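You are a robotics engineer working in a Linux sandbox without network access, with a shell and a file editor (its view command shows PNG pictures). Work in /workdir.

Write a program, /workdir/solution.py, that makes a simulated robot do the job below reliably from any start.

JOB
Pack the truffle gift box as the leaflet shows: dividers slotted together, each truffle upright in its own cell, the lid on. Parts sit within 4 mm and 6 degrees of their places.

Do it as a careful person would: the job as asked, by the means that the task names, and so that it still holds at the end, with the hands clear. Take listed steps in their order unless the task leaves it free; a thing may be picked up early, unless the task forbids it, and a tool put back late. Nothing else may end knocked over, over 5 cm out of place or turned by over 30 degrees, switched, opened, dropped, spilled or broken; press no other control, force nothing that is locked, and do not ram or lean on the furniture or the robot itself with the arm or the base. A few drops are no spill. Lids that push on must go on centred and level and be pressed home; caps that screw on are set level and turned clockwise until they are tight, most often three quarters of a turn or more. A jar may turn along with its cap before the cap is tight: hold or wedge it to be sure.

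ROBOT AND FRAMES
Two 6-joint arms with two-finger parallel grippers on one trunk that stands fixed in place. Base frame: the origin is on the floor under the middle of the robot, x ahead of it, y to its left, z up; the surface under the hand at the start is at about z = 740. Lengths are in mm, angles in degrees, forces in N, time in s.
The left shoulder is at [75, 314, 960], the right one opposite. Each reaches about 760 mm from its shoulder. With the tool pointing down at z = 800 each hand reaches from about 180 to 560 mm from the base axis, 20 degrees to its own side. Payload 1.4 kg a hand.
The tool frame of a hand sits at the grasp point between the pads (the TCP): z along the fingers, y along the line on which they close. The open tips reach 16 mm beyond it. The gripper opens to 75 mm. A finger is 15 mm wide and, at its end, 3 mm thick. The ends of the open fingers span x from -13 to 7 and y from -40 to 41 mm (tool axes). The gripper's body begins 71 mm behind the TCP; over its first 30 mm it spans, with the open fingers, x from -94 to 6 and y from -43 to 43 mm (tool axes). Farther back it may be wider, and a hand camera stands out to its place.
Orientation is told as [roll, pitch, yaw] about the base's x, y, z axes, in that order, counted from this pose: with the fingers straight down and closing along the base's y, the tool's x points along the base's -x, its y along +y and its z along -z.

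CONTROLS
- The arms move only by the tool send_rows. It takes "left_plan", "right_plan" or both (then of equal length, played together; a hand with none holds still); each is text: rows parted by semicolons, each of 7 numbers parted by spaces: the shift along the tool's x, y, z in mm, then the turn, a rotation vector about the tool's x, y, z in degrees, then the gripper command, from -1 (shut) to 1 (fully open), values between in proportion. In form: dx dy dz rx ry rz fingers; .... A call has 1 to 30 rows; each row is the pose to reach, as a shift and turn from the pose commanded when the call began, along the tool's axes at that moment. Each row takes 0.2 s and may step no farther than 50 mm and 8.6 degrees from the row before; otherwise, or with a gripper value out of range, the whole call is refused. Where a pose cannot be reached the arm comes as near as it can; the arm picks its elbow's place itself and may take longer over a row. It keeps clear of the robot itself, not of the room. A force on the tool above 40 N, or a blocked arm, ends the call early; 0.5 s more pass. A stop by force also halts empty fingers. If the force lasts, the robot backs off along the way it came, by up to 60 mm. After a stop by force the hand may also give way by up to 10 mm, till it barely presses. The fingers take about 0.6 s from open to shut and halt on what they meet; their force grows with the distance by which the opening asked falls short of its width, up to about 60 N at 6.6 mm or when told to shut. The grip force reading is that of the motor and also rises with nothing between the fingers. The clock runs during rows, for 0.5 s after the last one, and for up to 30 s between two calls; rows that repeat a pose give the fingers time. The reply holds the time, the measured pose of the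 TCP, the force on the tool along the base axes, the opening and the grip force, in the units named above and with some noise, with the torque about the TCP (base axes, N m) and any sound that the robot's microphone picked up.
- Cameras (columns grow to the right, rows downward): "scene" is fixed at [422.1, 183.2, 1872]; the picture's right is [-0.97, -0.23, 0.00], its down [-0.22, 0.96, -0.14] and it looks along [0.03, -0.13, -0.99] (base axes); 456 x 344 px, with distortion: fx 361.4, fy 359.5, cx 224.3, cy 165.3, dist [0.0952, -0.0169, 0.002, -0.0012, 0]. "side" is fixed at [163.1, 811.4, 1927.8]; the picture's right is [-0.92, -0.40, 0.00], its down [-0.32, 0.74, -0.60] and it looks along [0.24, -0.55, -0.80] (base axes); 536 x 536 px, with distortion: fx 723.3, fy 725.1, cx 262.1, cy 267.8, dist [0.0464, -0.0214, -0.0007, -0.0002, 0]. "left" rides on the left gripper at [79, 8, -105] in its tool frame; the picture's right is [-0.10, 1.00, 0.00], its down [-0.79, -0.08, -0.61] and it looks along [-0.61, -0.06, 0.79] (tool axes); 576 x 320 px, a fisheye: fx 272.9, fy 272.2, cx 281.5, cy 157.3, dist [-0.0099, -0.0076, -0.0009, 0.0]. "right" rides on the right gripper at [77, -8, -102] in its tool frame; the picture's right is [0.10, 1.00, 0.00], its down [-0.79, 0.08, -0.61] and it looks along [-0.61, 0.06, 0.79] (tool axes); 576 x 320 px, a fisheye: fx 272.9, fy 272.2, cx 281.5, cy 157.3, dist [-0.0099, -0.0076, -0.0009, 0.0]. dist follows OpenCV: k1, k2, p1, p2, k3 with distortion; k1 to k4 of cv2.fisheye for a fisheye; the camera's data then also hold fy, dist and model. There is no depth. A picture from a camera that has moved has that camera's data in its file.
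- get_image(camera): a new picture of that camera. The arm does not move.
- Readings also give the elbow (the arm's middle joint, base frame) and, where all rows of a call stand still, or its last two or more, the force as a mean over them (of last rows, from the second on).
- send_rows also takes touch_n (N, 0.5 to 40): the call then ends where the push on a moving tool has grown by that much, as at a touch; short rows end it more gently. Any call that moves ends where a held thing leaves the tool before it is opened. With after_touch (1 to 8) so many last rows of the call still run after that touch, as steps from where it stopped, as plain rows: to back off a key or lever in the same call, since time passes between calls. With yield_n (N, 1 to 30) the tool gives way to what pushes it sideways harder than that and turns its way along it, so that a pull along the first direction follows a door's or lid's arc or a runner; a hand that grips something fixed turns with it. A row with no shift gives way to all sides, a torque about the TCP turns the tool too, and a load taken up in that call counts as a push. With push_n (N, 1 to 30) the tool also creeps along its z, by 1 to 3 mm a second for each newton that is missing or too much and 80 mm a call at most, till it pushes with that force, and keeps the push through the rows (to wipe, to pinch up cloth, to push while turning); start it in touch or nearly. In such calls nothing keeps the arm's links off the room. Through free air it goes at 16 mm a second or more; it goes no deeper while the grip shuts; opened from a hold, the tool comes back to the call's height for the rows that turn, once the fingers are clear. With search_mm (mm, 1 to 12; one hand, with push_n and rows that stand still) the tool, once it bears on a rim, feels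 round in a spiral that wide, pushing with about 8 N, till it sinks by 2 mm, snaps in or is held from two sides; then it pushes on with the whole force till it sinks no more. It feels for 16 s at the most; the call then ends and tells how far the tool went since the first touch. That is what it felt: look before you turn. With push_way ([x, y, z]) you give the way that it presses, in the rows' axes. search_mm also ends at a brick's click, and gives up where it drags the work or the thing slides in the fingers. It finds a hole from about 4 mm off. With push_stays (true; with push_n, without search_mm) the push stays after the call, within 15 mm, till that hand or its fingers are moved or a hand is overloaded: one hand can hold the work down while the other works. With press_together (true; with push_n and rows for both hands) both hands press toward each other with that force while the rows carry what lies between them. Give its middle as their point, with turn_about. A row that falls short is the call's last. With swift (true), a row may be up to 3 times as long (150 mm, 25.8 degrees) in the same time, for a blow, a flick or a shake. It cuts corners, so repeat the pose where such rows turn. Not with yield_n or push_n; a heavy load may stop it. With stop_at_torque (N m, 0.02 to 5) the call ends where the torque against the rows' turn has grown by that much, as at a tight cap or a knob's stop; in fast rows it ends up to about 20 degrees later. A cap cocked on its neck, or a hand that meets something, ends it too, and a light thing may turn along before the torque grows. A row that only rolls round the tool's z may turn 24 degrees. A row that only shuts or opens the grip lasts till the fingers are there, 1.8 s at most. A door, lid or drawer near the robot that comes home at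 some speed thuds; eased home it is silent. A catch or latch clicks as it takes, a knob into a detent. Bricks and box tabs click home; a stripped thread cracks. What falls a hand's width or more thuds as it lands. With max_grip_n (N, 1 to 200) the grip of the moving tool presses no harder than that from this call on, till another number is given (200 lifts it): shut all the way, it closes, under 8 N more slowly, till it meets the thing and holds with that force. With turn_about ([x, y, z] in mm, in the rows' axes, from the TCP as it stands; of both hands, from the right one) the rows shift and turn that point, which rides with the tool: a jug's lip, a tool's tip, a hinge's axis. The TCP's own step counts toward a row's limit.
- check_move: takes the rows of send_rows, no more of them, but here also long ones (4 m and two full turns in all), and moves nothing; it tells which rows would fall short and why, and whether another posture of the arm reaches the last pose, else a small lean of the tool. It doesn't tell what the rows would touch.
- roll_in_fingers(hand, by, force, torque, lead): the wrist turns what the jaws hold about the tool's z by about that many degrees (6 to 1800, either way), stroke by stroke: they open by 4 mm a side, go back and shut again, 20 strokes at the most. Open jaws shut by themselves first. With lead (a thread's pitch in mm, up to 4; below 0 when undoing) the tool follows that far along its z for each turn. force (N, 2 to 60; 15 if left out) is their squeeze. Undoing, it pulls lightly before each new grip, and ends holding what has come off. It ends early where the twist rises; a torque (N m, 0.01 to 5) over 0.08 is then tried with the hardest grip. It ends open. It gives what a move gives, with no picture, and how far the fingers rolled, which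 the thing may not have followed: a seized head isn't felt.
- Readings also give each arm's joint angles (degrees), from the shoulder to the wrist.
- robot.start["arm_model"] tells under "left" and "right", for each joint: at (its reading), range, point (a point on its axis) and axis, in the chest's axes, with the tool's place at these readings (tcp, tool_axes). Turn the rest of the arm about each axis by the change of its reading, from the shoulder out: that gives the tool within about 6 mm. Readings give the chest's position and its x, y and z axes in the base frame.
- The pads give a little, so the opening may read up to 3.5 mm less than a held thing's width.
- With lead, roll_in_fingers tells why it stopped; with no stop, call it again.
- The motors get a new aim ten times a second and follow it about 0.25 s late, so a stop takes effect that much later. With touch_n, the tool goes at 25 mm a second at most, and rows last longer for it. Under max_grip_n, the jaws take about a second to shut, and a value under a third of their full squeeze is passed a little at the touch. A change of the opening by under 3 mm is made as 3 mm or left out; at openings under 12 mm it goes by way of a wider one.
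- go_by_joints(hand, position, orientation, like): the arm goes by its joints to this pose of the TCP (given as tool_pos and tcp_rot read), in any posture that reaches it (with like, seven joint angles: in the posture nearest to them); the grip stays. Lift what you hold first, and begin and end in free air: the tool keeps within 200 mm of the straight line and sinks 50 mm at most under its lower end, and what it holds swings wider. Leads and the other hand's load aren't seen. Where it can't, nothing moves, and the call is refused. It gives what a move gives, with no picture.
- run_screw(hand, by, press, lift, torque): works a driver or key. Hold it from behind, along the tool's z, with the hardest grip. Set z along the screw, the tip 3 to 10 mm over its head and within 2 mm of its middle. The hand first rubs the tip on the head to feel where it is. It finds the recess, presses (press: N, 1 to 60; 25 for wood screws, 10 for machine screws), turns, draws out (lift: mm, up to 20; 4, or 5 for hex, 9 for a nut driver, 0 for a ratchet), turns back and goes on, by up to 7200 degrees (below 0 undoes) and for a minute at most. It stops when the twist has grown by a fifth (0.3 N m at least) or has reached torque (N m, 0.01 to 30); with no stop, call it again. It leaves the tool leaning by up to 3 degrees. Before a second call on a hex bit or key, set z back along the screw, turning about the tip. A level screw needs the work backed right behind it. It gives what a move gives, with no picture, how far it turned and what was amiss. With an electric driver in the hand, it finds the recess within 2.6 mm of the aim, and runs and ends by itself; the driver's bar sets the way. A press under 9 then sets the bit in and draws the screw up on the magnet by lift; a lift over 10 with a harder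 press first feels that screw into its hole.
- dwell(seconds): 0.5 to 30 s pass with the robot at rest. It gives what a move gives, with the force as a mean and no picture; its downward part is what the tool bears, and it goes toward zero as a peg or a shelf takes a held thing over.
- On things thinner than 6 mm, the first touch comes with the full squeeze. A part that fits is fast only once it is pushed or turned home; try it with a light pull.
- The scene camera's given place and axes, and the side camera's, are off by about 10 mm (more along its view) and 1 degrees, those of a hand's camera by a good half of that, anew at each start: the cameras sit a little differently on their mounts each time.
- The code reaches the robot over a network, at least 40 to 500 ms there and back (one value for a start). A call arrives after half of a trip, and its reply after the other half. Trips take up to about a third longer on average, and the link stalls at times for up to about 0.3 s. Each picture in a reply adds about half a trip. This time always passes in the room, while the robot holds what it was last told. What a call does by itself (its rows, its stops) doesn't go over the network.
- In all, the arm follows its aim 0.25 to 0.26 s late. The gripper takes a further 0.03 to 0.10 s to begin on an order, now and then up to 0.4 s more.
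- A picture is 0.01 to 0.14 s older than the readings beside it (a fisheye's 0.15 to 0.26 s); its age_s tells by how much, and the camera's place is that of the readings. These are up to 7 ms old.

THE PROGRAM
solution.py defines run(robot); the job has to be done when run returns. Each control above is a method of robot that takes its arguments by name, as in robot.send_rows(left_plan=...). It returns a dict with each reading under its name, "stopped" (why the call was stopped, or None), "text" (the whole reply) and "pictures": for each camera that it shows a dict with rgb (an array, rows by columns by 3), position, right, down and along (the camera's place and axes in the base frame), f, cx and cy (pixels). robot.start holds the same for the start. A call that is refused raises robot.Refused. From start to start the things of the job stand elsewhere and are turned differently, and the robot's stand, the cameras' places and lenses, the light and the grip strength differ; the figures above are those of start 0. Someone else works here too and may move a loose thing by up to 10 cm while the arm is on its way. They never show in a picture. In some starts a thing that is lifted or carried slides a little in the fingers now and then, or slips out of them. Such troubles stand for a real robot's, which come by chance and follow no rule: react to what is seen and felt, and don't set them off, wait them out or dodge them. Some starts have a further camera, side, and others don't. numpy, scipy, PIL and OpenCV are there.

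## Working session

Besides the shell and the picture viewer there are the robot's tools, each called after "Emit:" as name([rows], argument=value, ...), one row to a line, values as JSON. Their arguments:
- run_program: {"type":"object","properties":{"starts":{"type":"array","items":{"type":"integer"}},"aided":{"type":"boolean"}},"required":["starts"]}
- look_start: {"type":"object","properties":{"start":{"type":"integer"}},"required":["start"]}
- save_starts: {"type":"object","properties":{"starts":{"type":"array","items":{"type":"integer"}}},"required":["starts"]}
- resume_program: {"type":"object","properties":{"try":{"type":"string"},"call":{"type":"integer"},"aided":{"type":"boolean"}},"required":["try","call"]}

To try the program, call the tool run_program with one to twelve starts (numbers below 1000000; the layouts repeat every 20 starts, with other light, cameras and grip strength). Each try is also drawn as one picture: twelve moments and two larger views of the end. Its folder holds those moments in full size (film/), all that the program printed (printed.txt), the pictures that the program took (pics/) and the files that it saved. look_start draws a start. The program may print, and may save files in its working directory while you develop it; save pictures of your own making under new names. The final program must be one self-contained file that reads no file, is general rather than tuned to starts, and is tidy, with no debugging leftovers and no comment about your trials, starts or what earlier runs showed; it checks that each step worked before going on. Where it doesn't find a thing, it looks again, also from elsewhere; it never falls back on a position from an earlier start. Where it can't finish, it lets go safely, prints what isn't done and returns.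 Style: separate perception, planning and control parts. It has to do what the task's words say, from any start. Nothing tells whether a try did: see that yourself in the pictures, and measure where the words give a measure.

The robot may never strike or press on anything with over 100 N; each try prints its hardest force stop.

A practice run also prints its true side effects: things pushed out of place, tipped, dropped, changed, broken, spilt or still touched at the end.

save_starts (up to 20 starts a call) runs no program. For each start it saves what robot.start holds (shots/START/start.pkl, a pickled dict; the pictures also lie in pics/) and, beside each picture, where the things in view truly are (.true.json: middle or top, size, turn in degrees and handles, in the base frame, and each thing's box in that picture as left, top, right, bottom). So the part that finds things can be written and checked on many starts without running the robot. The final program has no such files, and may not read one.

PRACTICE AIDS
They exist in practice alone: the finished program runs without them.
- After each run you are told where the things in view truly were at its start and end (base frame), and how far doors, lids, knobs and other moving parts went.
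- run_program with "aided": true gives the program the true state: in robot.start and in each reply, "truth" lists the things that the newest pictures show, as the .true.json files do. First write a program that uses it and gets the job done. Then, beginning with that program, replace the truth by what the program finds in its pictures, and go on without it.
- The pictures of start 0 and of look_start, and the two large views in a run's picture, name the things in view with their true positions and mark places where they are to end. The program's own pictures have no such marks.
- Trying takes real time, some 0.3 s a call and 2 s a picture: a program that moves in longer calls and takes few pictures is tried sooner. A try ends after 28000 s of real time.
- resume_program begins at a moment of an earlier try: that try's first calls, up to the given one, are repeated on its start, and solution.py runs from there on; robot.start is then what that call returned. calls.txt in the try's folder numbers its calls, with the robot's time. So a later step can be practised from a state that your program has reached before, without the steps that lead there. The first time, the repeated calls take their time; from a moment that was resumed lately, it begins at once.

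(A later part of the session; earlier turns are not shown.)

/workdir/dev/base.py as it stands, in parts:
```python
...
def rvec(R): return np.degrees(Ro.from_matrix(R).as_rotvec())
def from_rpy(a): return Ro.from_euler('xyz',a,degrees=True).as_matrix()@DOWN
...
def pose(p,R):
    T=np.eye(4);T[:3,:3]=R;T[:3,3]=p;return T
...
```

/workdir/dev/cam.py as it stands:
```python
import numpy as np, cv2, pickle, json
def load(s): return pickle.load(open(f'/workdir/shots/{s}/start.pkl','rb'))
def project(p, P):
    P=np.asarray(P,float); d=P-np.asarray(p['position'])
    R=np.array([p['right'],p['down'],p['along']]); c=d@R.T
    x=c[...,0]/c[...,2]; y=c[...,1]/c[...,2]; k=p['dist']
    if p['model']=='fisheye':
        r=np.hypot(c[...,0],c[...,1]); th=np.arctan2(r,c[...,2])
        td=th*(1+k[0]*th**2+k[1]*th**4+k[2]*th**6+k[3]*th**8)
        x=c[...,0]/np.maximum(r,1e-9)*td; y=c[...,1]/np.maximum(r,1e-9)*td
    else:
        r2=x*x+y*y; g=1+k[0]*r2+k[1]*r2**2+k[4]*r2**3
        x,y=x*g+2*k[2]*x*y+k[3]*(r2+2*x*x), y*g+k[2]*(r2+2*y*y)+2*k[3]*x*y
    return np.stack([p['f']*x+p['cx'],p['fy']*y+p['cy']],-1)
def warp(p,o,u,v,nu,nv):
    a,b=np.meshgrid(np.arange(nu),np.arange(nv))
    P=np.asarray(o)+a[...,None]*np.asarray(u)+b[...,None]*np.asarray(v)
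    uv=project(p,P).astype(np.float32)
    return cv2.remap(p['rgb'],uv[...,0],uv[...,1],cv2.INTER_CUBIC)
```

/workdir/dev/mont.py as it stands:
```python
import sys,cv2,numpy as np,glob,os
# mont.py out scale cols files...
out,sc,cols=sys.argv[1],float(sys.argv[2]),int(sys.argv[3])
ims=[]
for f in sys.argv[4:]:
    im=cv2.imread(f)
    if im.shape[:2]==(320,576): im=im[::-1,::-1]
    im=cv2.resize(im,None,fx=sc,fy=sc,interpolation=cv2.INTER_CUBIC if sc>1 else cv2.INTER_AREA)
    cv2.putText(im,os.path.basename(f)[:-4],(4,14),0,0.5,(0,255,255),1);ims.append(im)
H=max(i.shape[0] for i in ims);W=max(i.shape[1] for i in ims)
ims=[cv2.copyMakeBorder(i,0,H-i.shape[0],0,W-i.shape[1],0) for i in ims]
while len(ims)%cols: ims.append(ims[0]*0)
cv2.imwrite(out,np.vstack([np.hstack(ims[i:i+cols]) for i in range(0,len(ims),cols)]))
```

View /tmp/a.png

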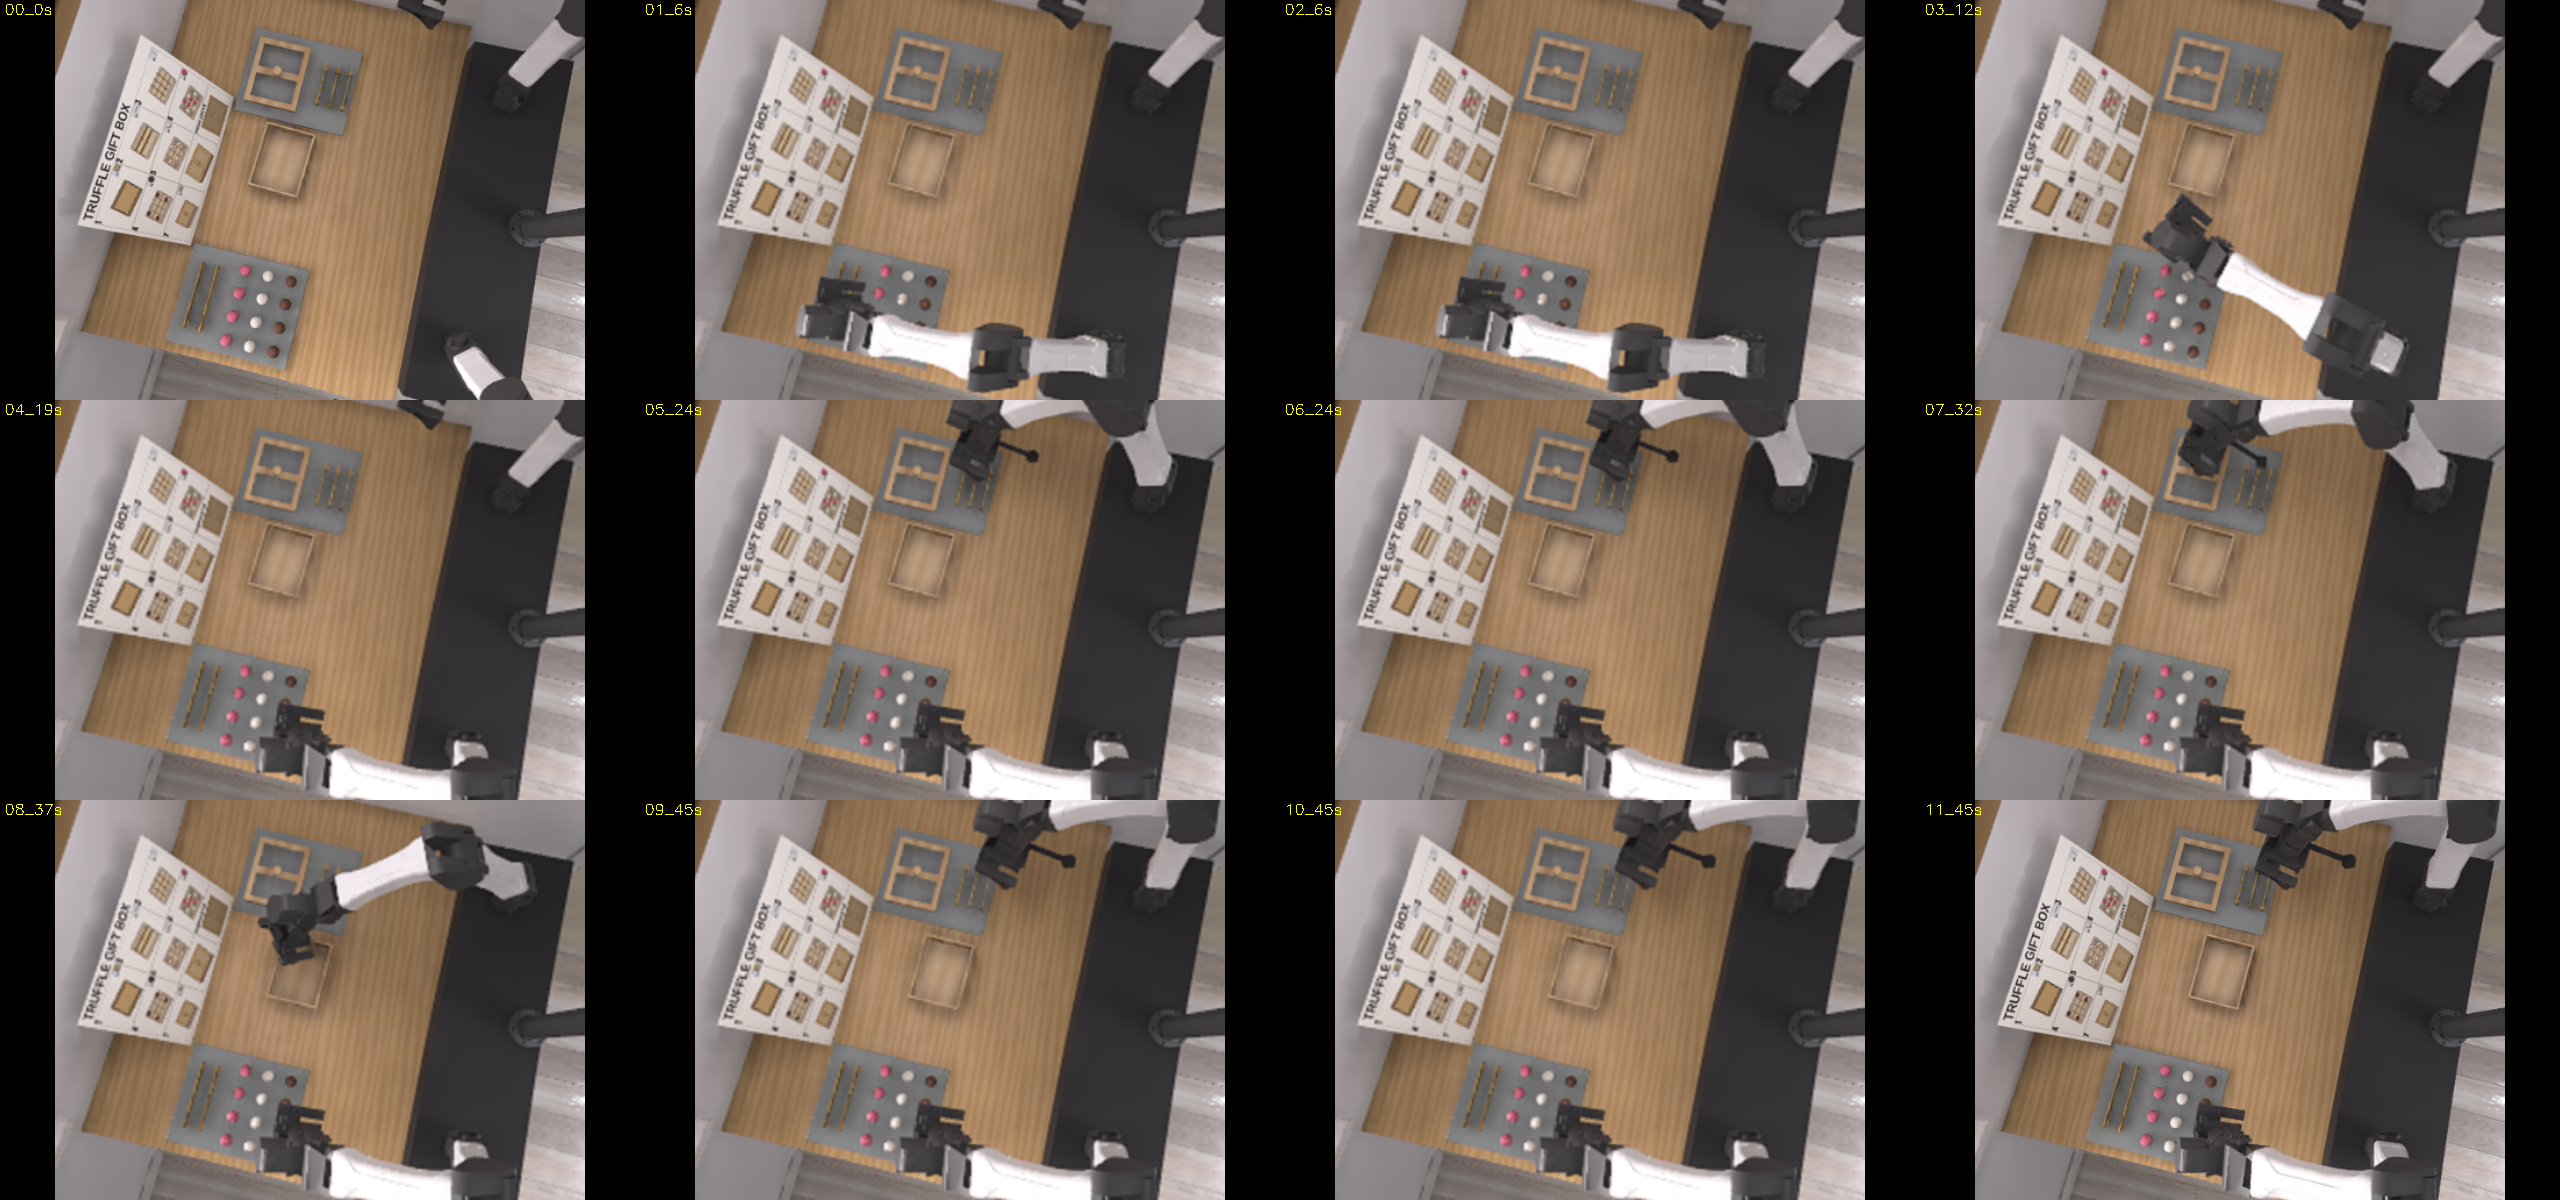

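View /tmp/b.png

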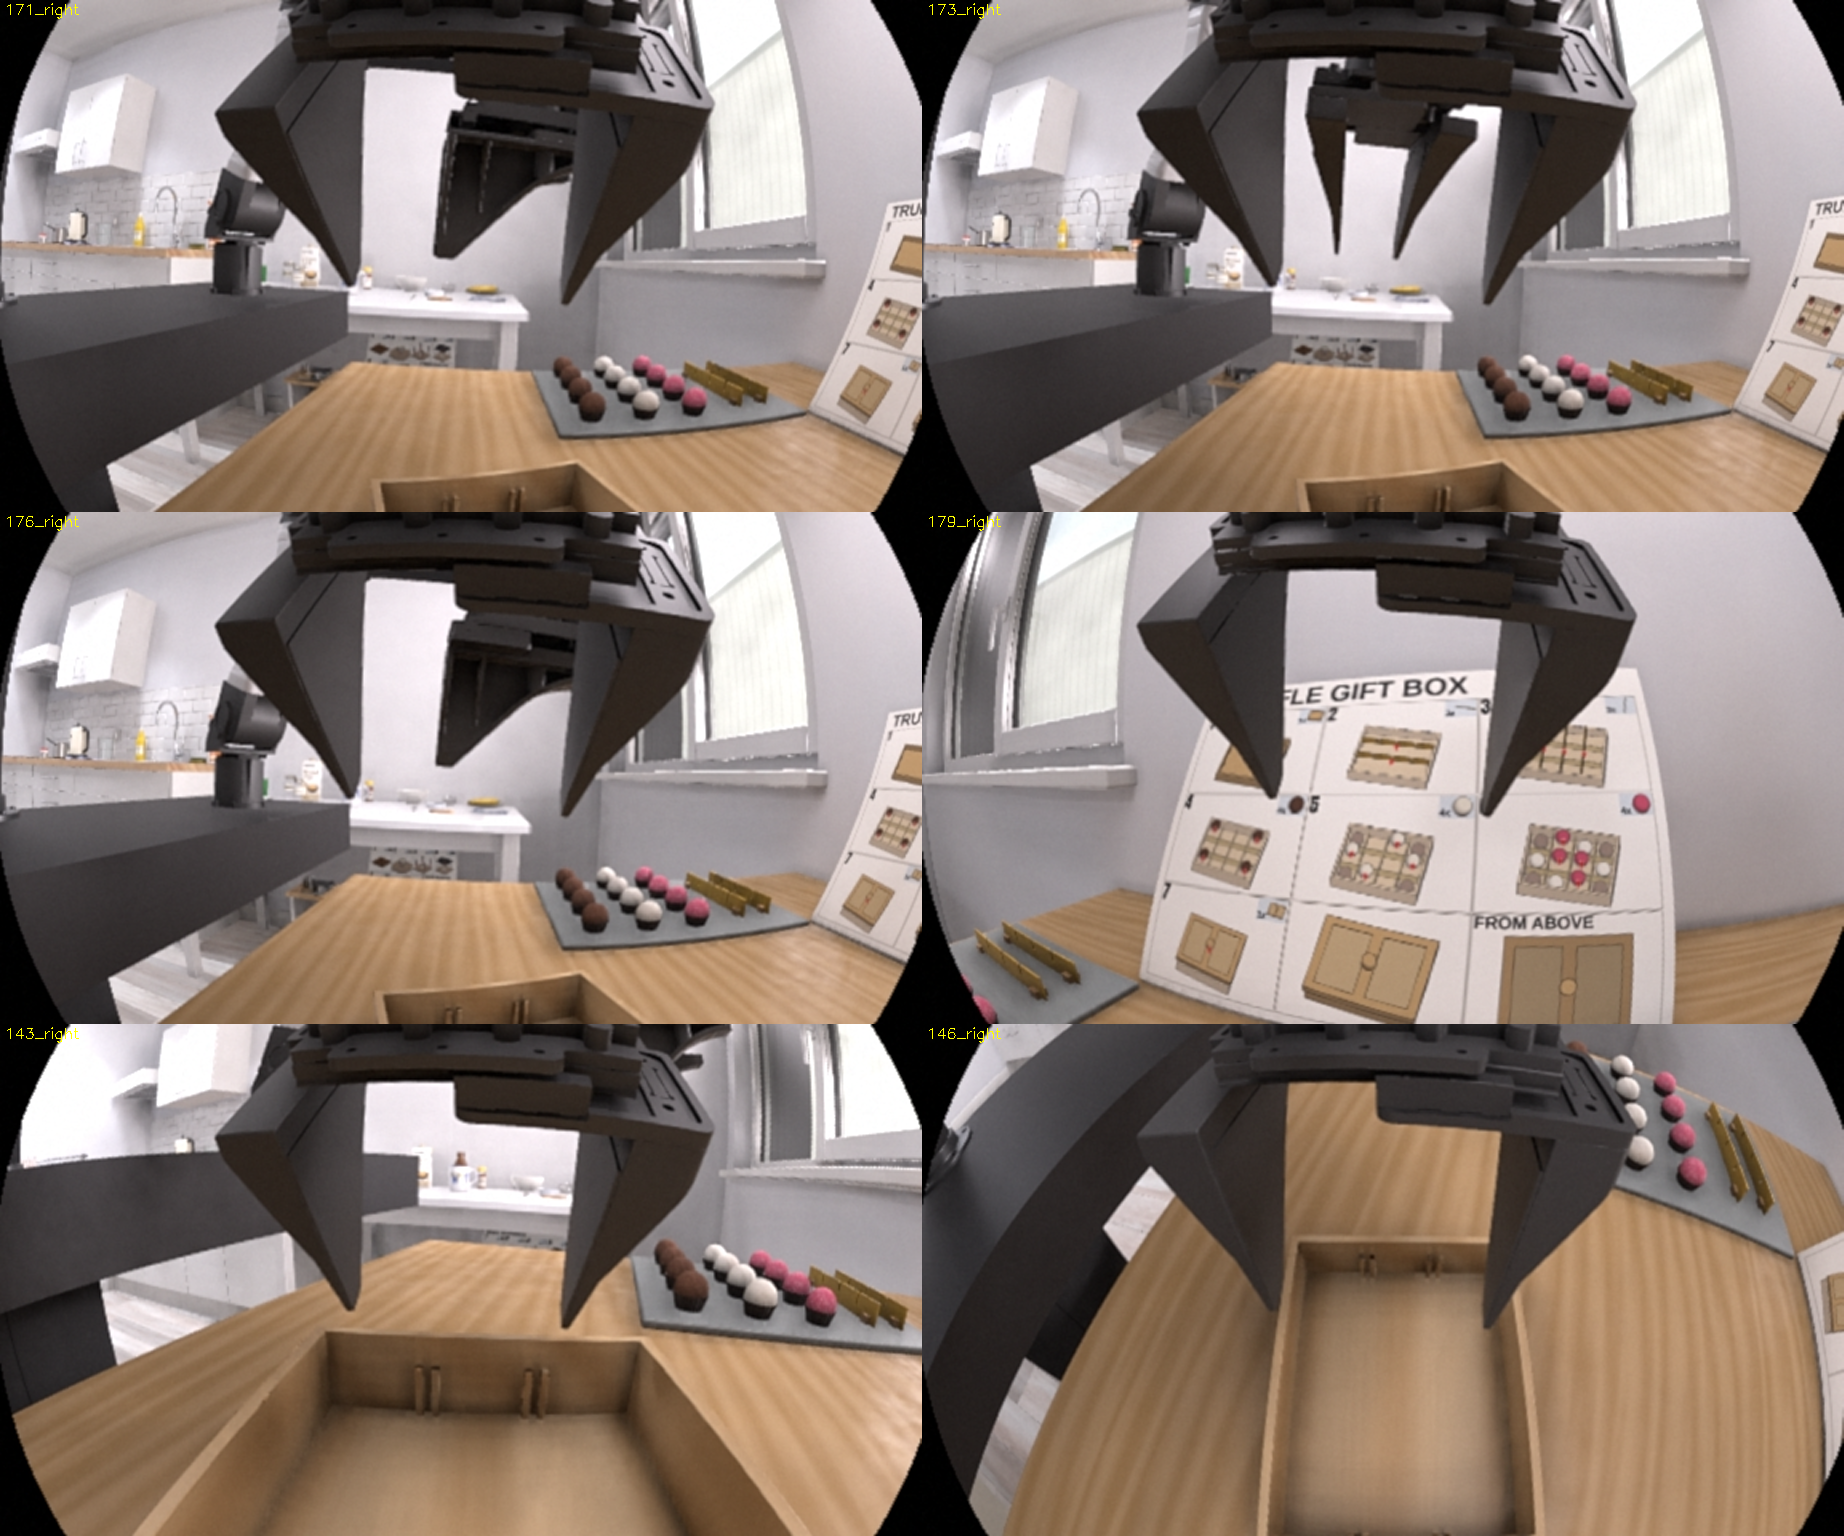

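```bash
cd /workdir/runs/003_start0/pics; cat > /workdir/dev/crop.py <<'E'
import sys,cv2,numpy as np
# crop.py out scale cols file:x0,y0,x1,y1 ... (hand pictures are turned by 180 first)
out,sc,cols=sys.argv[1],float(sys.argv[2]),int(sys.argv[3]);ims=[]
for a in sys.argv[4:]:
    f,b=a.split(':');x0,y0,x1,y1=map(int,b.split(','));im=cv2.imread(f)
    if im.shape[:2]==(320,576): im=im[::-1,::-1]
    im=cv2.resize(im[y0:y1,x0:x1],None,fx=sc,fy=sc,interpolation=cv2.INTER_CUBIC);ims.append(im)
H=max(i.shape[0] for i in ims);W=max(i.shape[1] for i in ims)
ims=[cv2.copyMakeBorder(i,0,H-i.shape[0],0,W-i.shape[1],0) for i in ims]
while len(ims)%cols: ims.append(ims[0]*0)
cv2.imwrite(out,np.vstack([np.hstack(ims[i:i+cols]) for i in range(0,len(ims),cols)]))
E
python3 /workdir/dev/mont.py /tmp/a.png 1.1 3 003_left.png 008_left.png 013_left.png 015_left.png 060_left.png 037_left.png 090_right.png 092_right.png 102_right.png 106_right.png 109_right.png 130_right.png 137_right.png 141_right.png 123_right.png; python3 /workdir/dev/crop.py /tmp/b.png 7 2 143_right.png:240,190,370,270 143_right.png:380,130,510,210 171_right.png:255,70,385,170 173_right.png:225,70,355,170 ../../002_start0/pics/012_left.png:100,200,230,280 ../../002_start0/pics/012_left.png:240,200,370,280
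```

```text
(no output)
```

View /tmp/a.png

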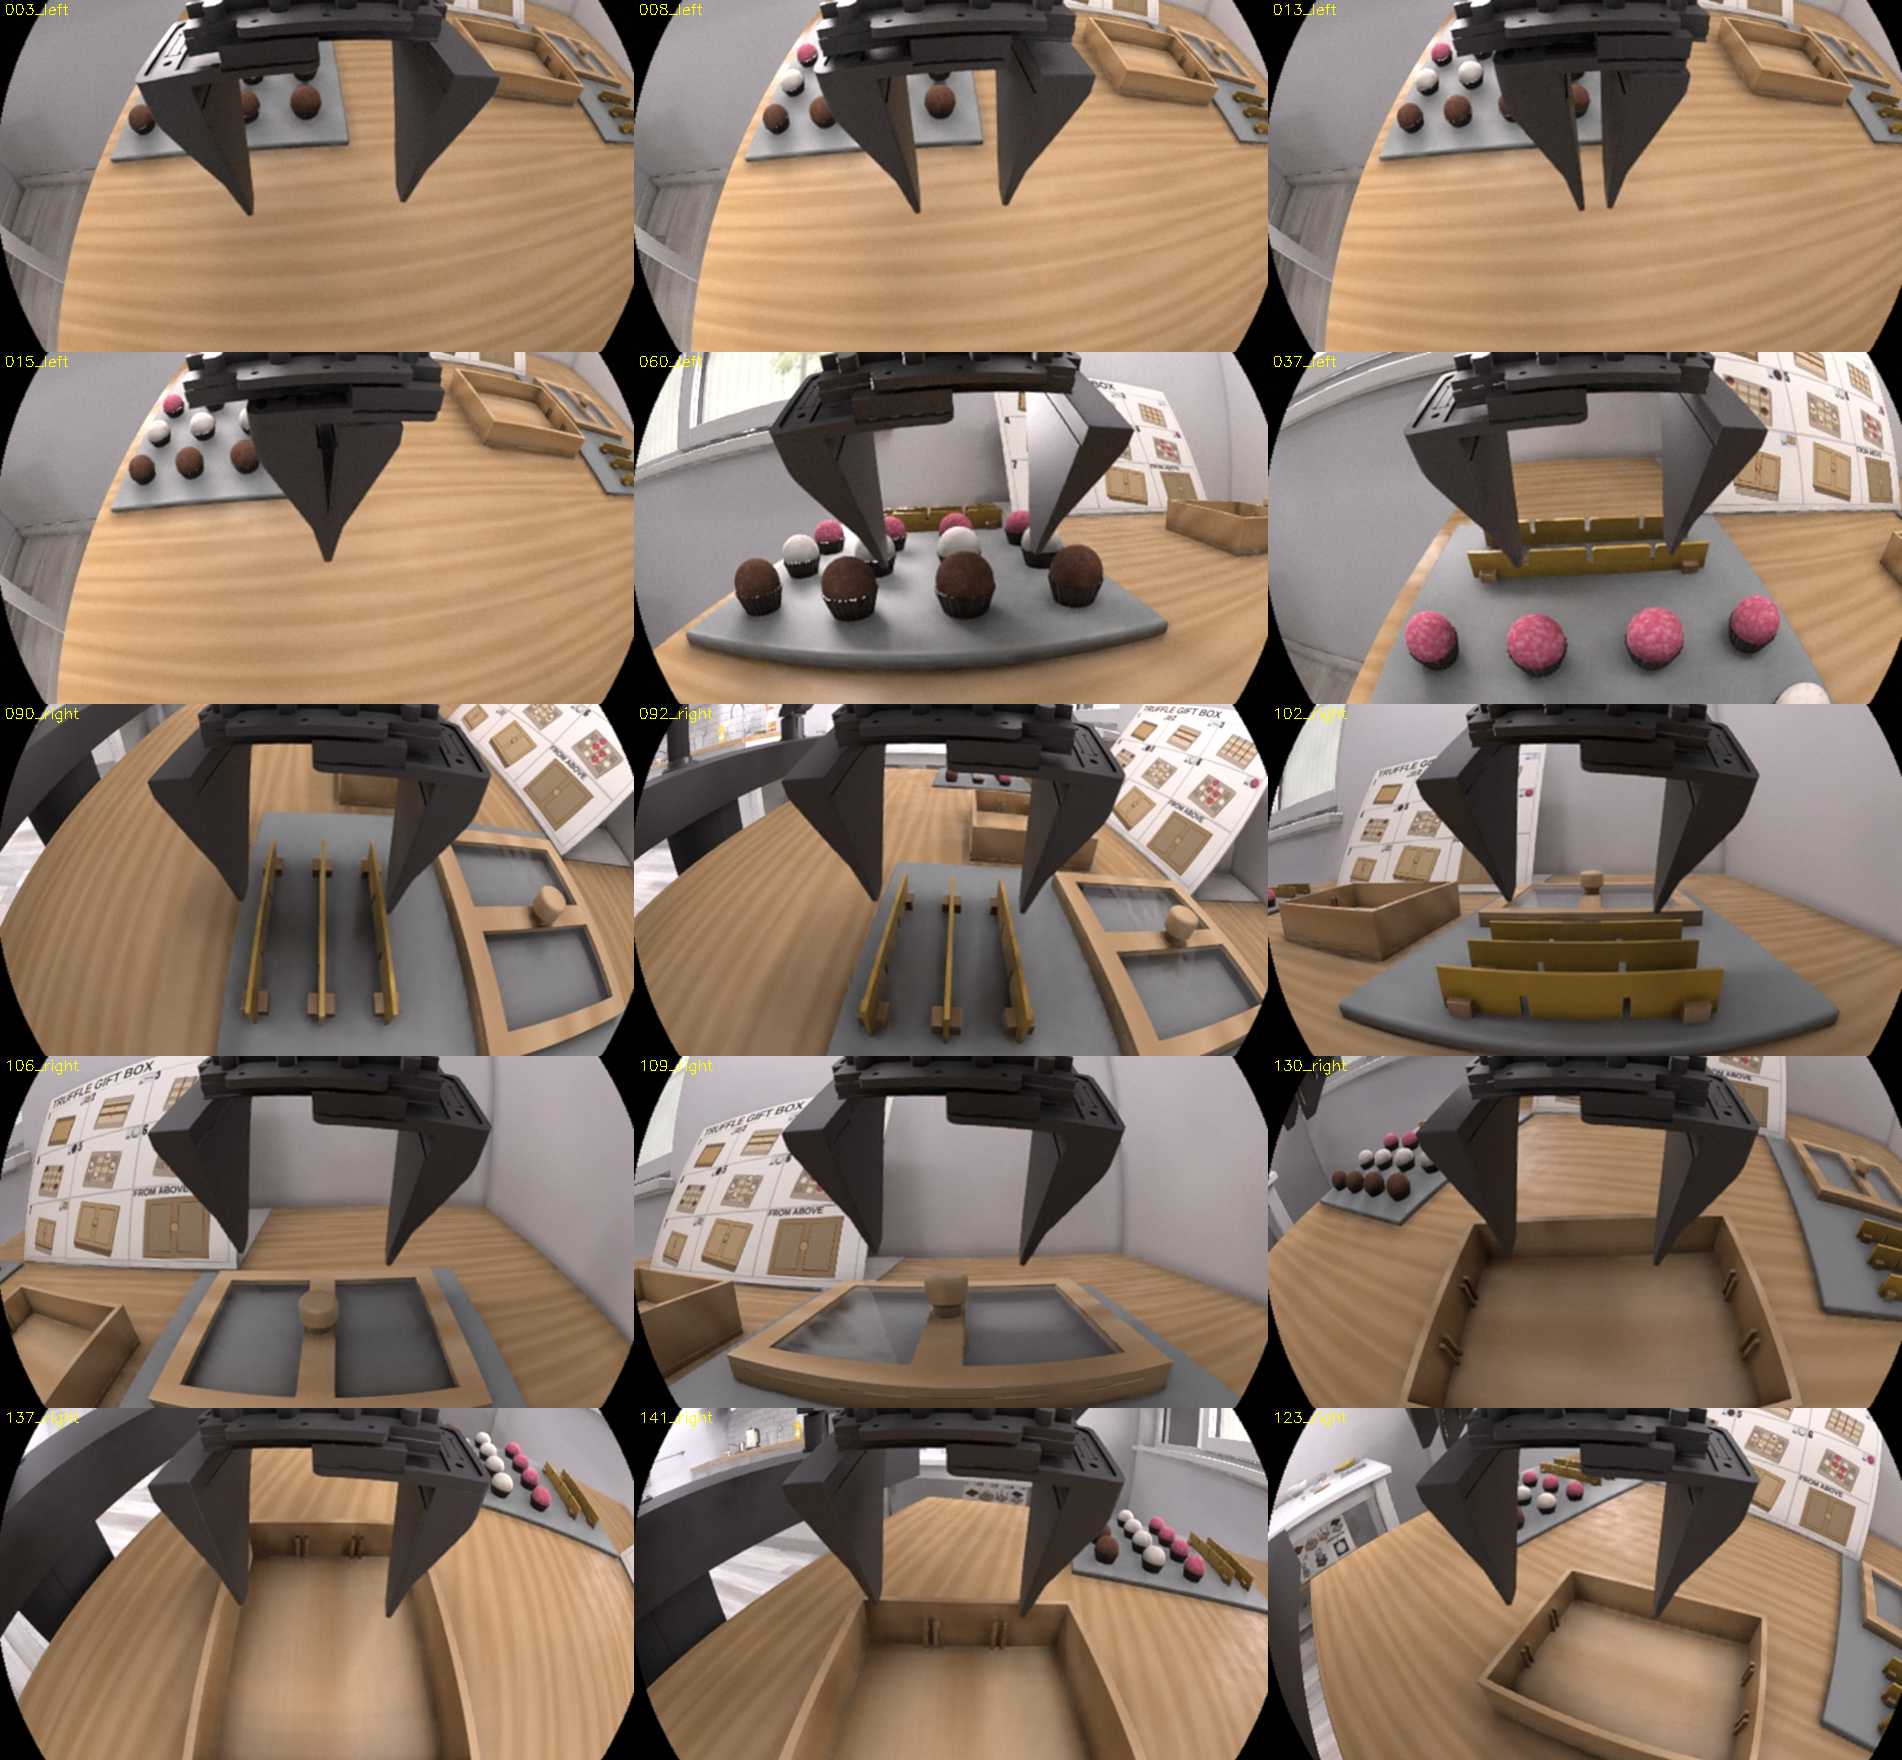

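View /tmp/b.png

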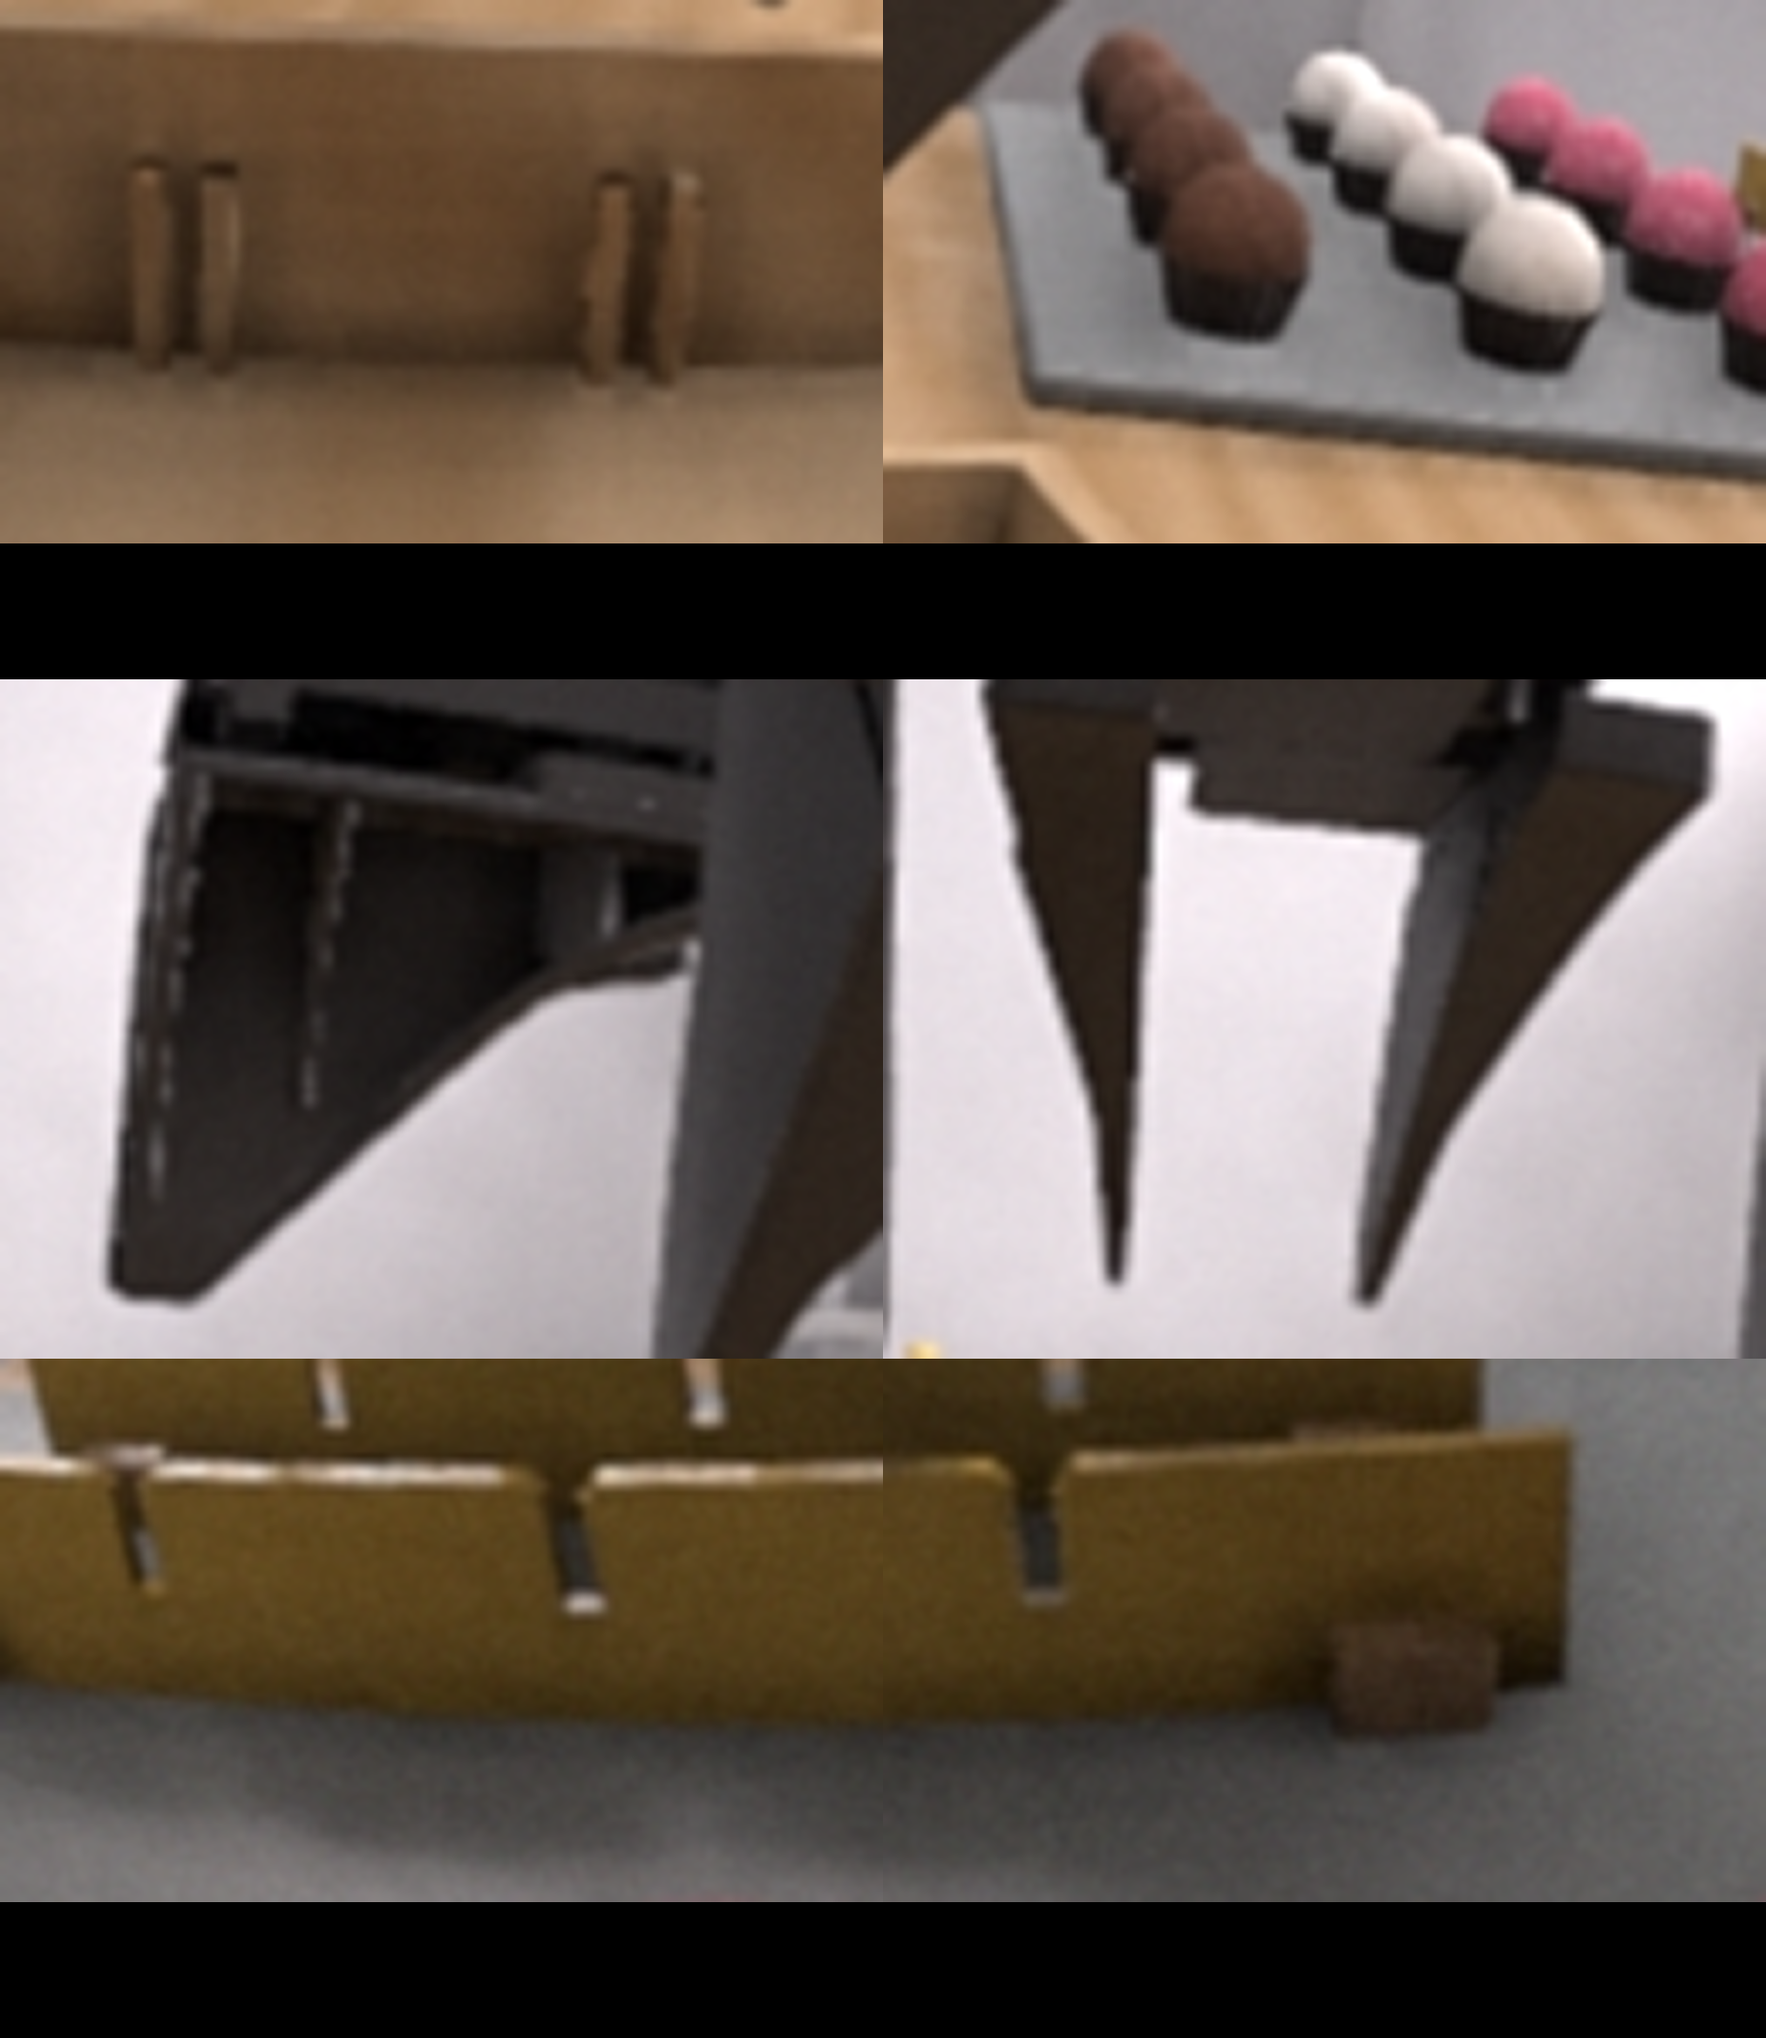

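```bash
cd /workdir; cat > dev/t1.py <<'E'
import sys; sys.path.insert(0,'dev')
from cam import *
from base import *
ims=[]
for s in range(20):
    d=load(s);row=[]
    for h in ('left','right'):
        p=d['pictures'][h];T=pose(d[h+'_tool_pos'],from_rpy(d[h+'_tcp_rot']))
        C=pose(p['position'],np.array([p['right'],p['down'],p['along']]).T);M=np.linalg.inv(T)@C
        print(s,h,M[:3,3],rvec(M[:3,:3]),p['f'],p['fy'],p['cx'],p['cy'],p['dist'],end=' | ')
        im=cv2.resize(p['rgb'][100:200,180:400,::-1],None,fx=2,fy=2,interpolation=cv2.INTER_CUBIC)
        for y in (-37.5,37.5):
            u=project(p,(T@[6,y,16,1])[:3]);cv2.circle(im,(int((u[0]-180+.5)*2),int((u[1]-100+.5)*2)),2,(0,255,0),-1)
        ims.append(im)
    print()
cv2.imwrite('/tmp/a.png',np.vstack([np.hstack(ims[i:i+4]) for i in range(0,32,4)]))
E
python3 dev/t1.py
```

```text
0 left [  79.33    7.64 -105.16] [-28.38 -31.35  91.67] 272.9 272.2 281.5 157.3 [-0.01 -0.01 -0.    0.  ] | 0 right [  76.57   -6.88 -101.14] [-30.54 -27.71  81.06] 272.9 272.2 281.5 157.3 [-0.01 -0.01 -0.    0.  ] | 
1 left [  79.44    7.65 -104.89] [-28.49 -31.43  91.71] 272.9 272.2 281.5 157.3 [-0.01 -0.01 -0.    0.  ] | 1 right [  80.41   -8.48 -103.42] [-30.65 -27.85  81.06] 272.9 272.2 281.5 157.3 [-0.01 -0.01 -0.    0.  ] | 
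2 left [  79.28    7.52 -105.02] [-28.43 -31.36  91.77] 272.9 272.2 281.5 157.3 [-0.01 -0.01 -0.    0.  ] | 2 right [  79.75   -8.05 -104.31] [-30.59 -27.65  81.13] 272.9 272.2 281.5 157.3 [-0.01 -0.01 -0.    0.  ] | 
3 left [  78.95    7.71 -104.89] [-28.51 -31.28  91.72] 272.9 272.2 281.5 157.3 [-0.01 -0.01 -0.    0.  ] | 3 right [  79.23   -6.9  -104.25] [-30.62 -27.7   81.06] 272.9 272.2 281.5 157.3 [-0.01 -0.01 -0.    0.  ] | 
4 left [  79.04    7.52 -105.35] [-28.32 -31.39  91.72] 272.9 272.2 281.5 157.3 [-0.01 -0.01 -0.    0.  ] | 4 right [  78.52   -7.7  -104.06] [-30.49 -27.75  81.  ] 272.9 272.2 281.5 157.3 [-0.01 -0.01 -0.    0.  ] | 
5 left [  79.03    7.86 -105.09] [-28.34 -31.28  91.86] 272.9 272.2 281.5 157.3 [-0.01 -0.01 -0.    0.  ] | 5 right [  78.84   -7.   -103.98] [-30.41 -27.68  81.21] 272.9 272.2 281.5 157.3 [-0.01 -0.01 -0.    0.  ] | 
6 left [  79.04    7.48 -105.01] [-28.27 -31.34  91.86] 272.9 272.2 281.5 157.3 [-0.01 -0.01 -0.    0.  ] | 6 right [  78.43   -7.92 -104.27] [-30.44 -27.67  81.16] 272.9 272.2 281.5 157.3 [-0.01 -0.01 -0.    0.  ] | 
7 left [  79.36    7.97 -105.06] [-28.48 -31.27  91.78] 272.9 272.2 281.5 157.3 [-0.01 -0.01 -0.    0.  ] | 7 right [  79.63   -8.04 -104.37] [-30.53 -27.72  81.16] 272.9 272.2 281.5 157.3 [-0.01 -0.01 -0.    0.  ] | 
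8 left [  79.33    7.55 -104.87] [-28.43 -31.31  91.77] 272.9 272.2 281.5 157.3 [-0.01 -0.01 -0.    0.  ] | 8 right [  78.67   -7.83 -104.29] [-30.54 -27.73  81.  ] 272.9 272.2 281.5 157.3 [-0.01 -0.01 -0.    0.  ] | 
9 left [  79.55    7.97 -104.97] [-28.5  -31.47  91.79] 272.9 272.2 281.5 157.3 [-0.01 -0.01 -0.    0.  ] | 9 right [  78.9    -8.56 -104.26] [-30.61 -27.81  81.17] 272.9 272.2 281.5 157.3 [-0.01 -0.01 -0.    0.  ] | 
10 left [  79.57    7.61 -104.83] [-28.45 -31.39  91.77] 272.9 272.2 281.5 157.3 [-0.01 -0.01 -0.    0.  ] | 10 right [  79.11   -8.56 -104.15] [-30.58 -27.78  81.06] 272.9 272.2 281.5 157.3 [-0.01 -0.01 -0.    0.  ] | 
11 left [  82.2     8.19 -102.44] [-28.41 -31.46  91.71] 272.9 272.2 281.5 157.3 [-0.01 -0.01 -0.    0.  ] | 11 right [  80.14   -7.7  -103.97] [-30.49 -27.84  81.08] 272.9 272.2 281.5 157.3 [-0.01 -0.01 -0.    0.  ] | 
12 left [  79.43    7.43 -104.86] [-28.52 -31.4   91.77] 272.9 272.2 281.5 157.3 [-0.01 -0.01 -0.    0.  ] | 12 right [  78.49   -8.53 -103.9 ] [-30.65 -27.76  81.02] 272.9 272.2 281.5 157.3 [-0.01 -0.01 -0.    0.  ] | 
13 left [  79.46    7.61 -105.11] [-28.49 -31.36  91.7 ] 272.9 272.2 281.5 157.3 [-0.01 -0.01 -0.    0.  ] | 13 right [  79.64   -8.56 -104.32] [-30.63 -27.7   81.01] 272.9 272.2 281.5 157.3 [-0.01 -0.01 -0.    0.  ] | 
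14 left [  78.9     7.95 -105.07] [-28.5  -31.3   91.83] 272.9 272.2 281.5 157.3 [-0.01 -0.01 -0.    0.  ] | 14 right [  79.73   -7.04 -104.08] [-30.62 -27.72  81.16] 272.9 272.2 281.5 157.3 [-0.01 -0.01 -0.    0.  ] | 
15 left [  78.94    7.61 -105.17] [-28.42 -31.37  91.78] 272.9 272.2 281.5 157.3 [-0.01 -0.01 -0.    0.  ] | 15 right [  78.52   -7.99 -104.05] [-30.49 -27.75  81.1 ] 272.9 272.2 281.5 157.3 [-0.01 -0.01 -0.    0.  ] | 
16 left [  80.64    7.4  -103.57] [-28.43 -31.37  91.71] 272.9 272.2 281.5 157.3 [-0.01 -0.01 -0.    0.  ] | 16 right [  78.6   -8.2 -104. ] [-30.57 -27.8   81.07] 272.9 272.2 281.5 157.3 [-0.01 -0.01 -0.    0.  ] | 
17 left [  79.26    7.18 -105.29] [-28.31 -31.36  91.74] 272.9 272.2 281.5 157.3 [-0.01 -0.01 -0.    0.  ] | 17 right [  78.83   -8.38 -103.94] [-30.48 -27.82  81.13] 272.9 272.2 281.5 157.3 [-0.01 -0.01 -0.    0.  ] | 
18 left [  81.36    7.94 -103.07] [-28.38 -31.29  91.83] 272.9 272.2 281.5 157.3 [-0.01 -0.01 -0.    0.  ] | 18 right [  79.34   -7.33 -103.98] [-30.55 -27.61  81.14] 272.9 272.2 281.5 157.3 [-0.01 -0.01 -0.    0.  ] | 
19 left [  79.25    7.33 -105.2 ] [-28.39 -31.43  91.75] 272.9 272.2 281.5 157.3 [-0.01 -0.01 -0.    0.  ] | 19 right [  78.39   -8.52 -103.91] [-30.58 -27.79  81.03] 272.9 272.2 281.5 157.3 [-0.01 -0.01 -0.    0.  ] | 
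```

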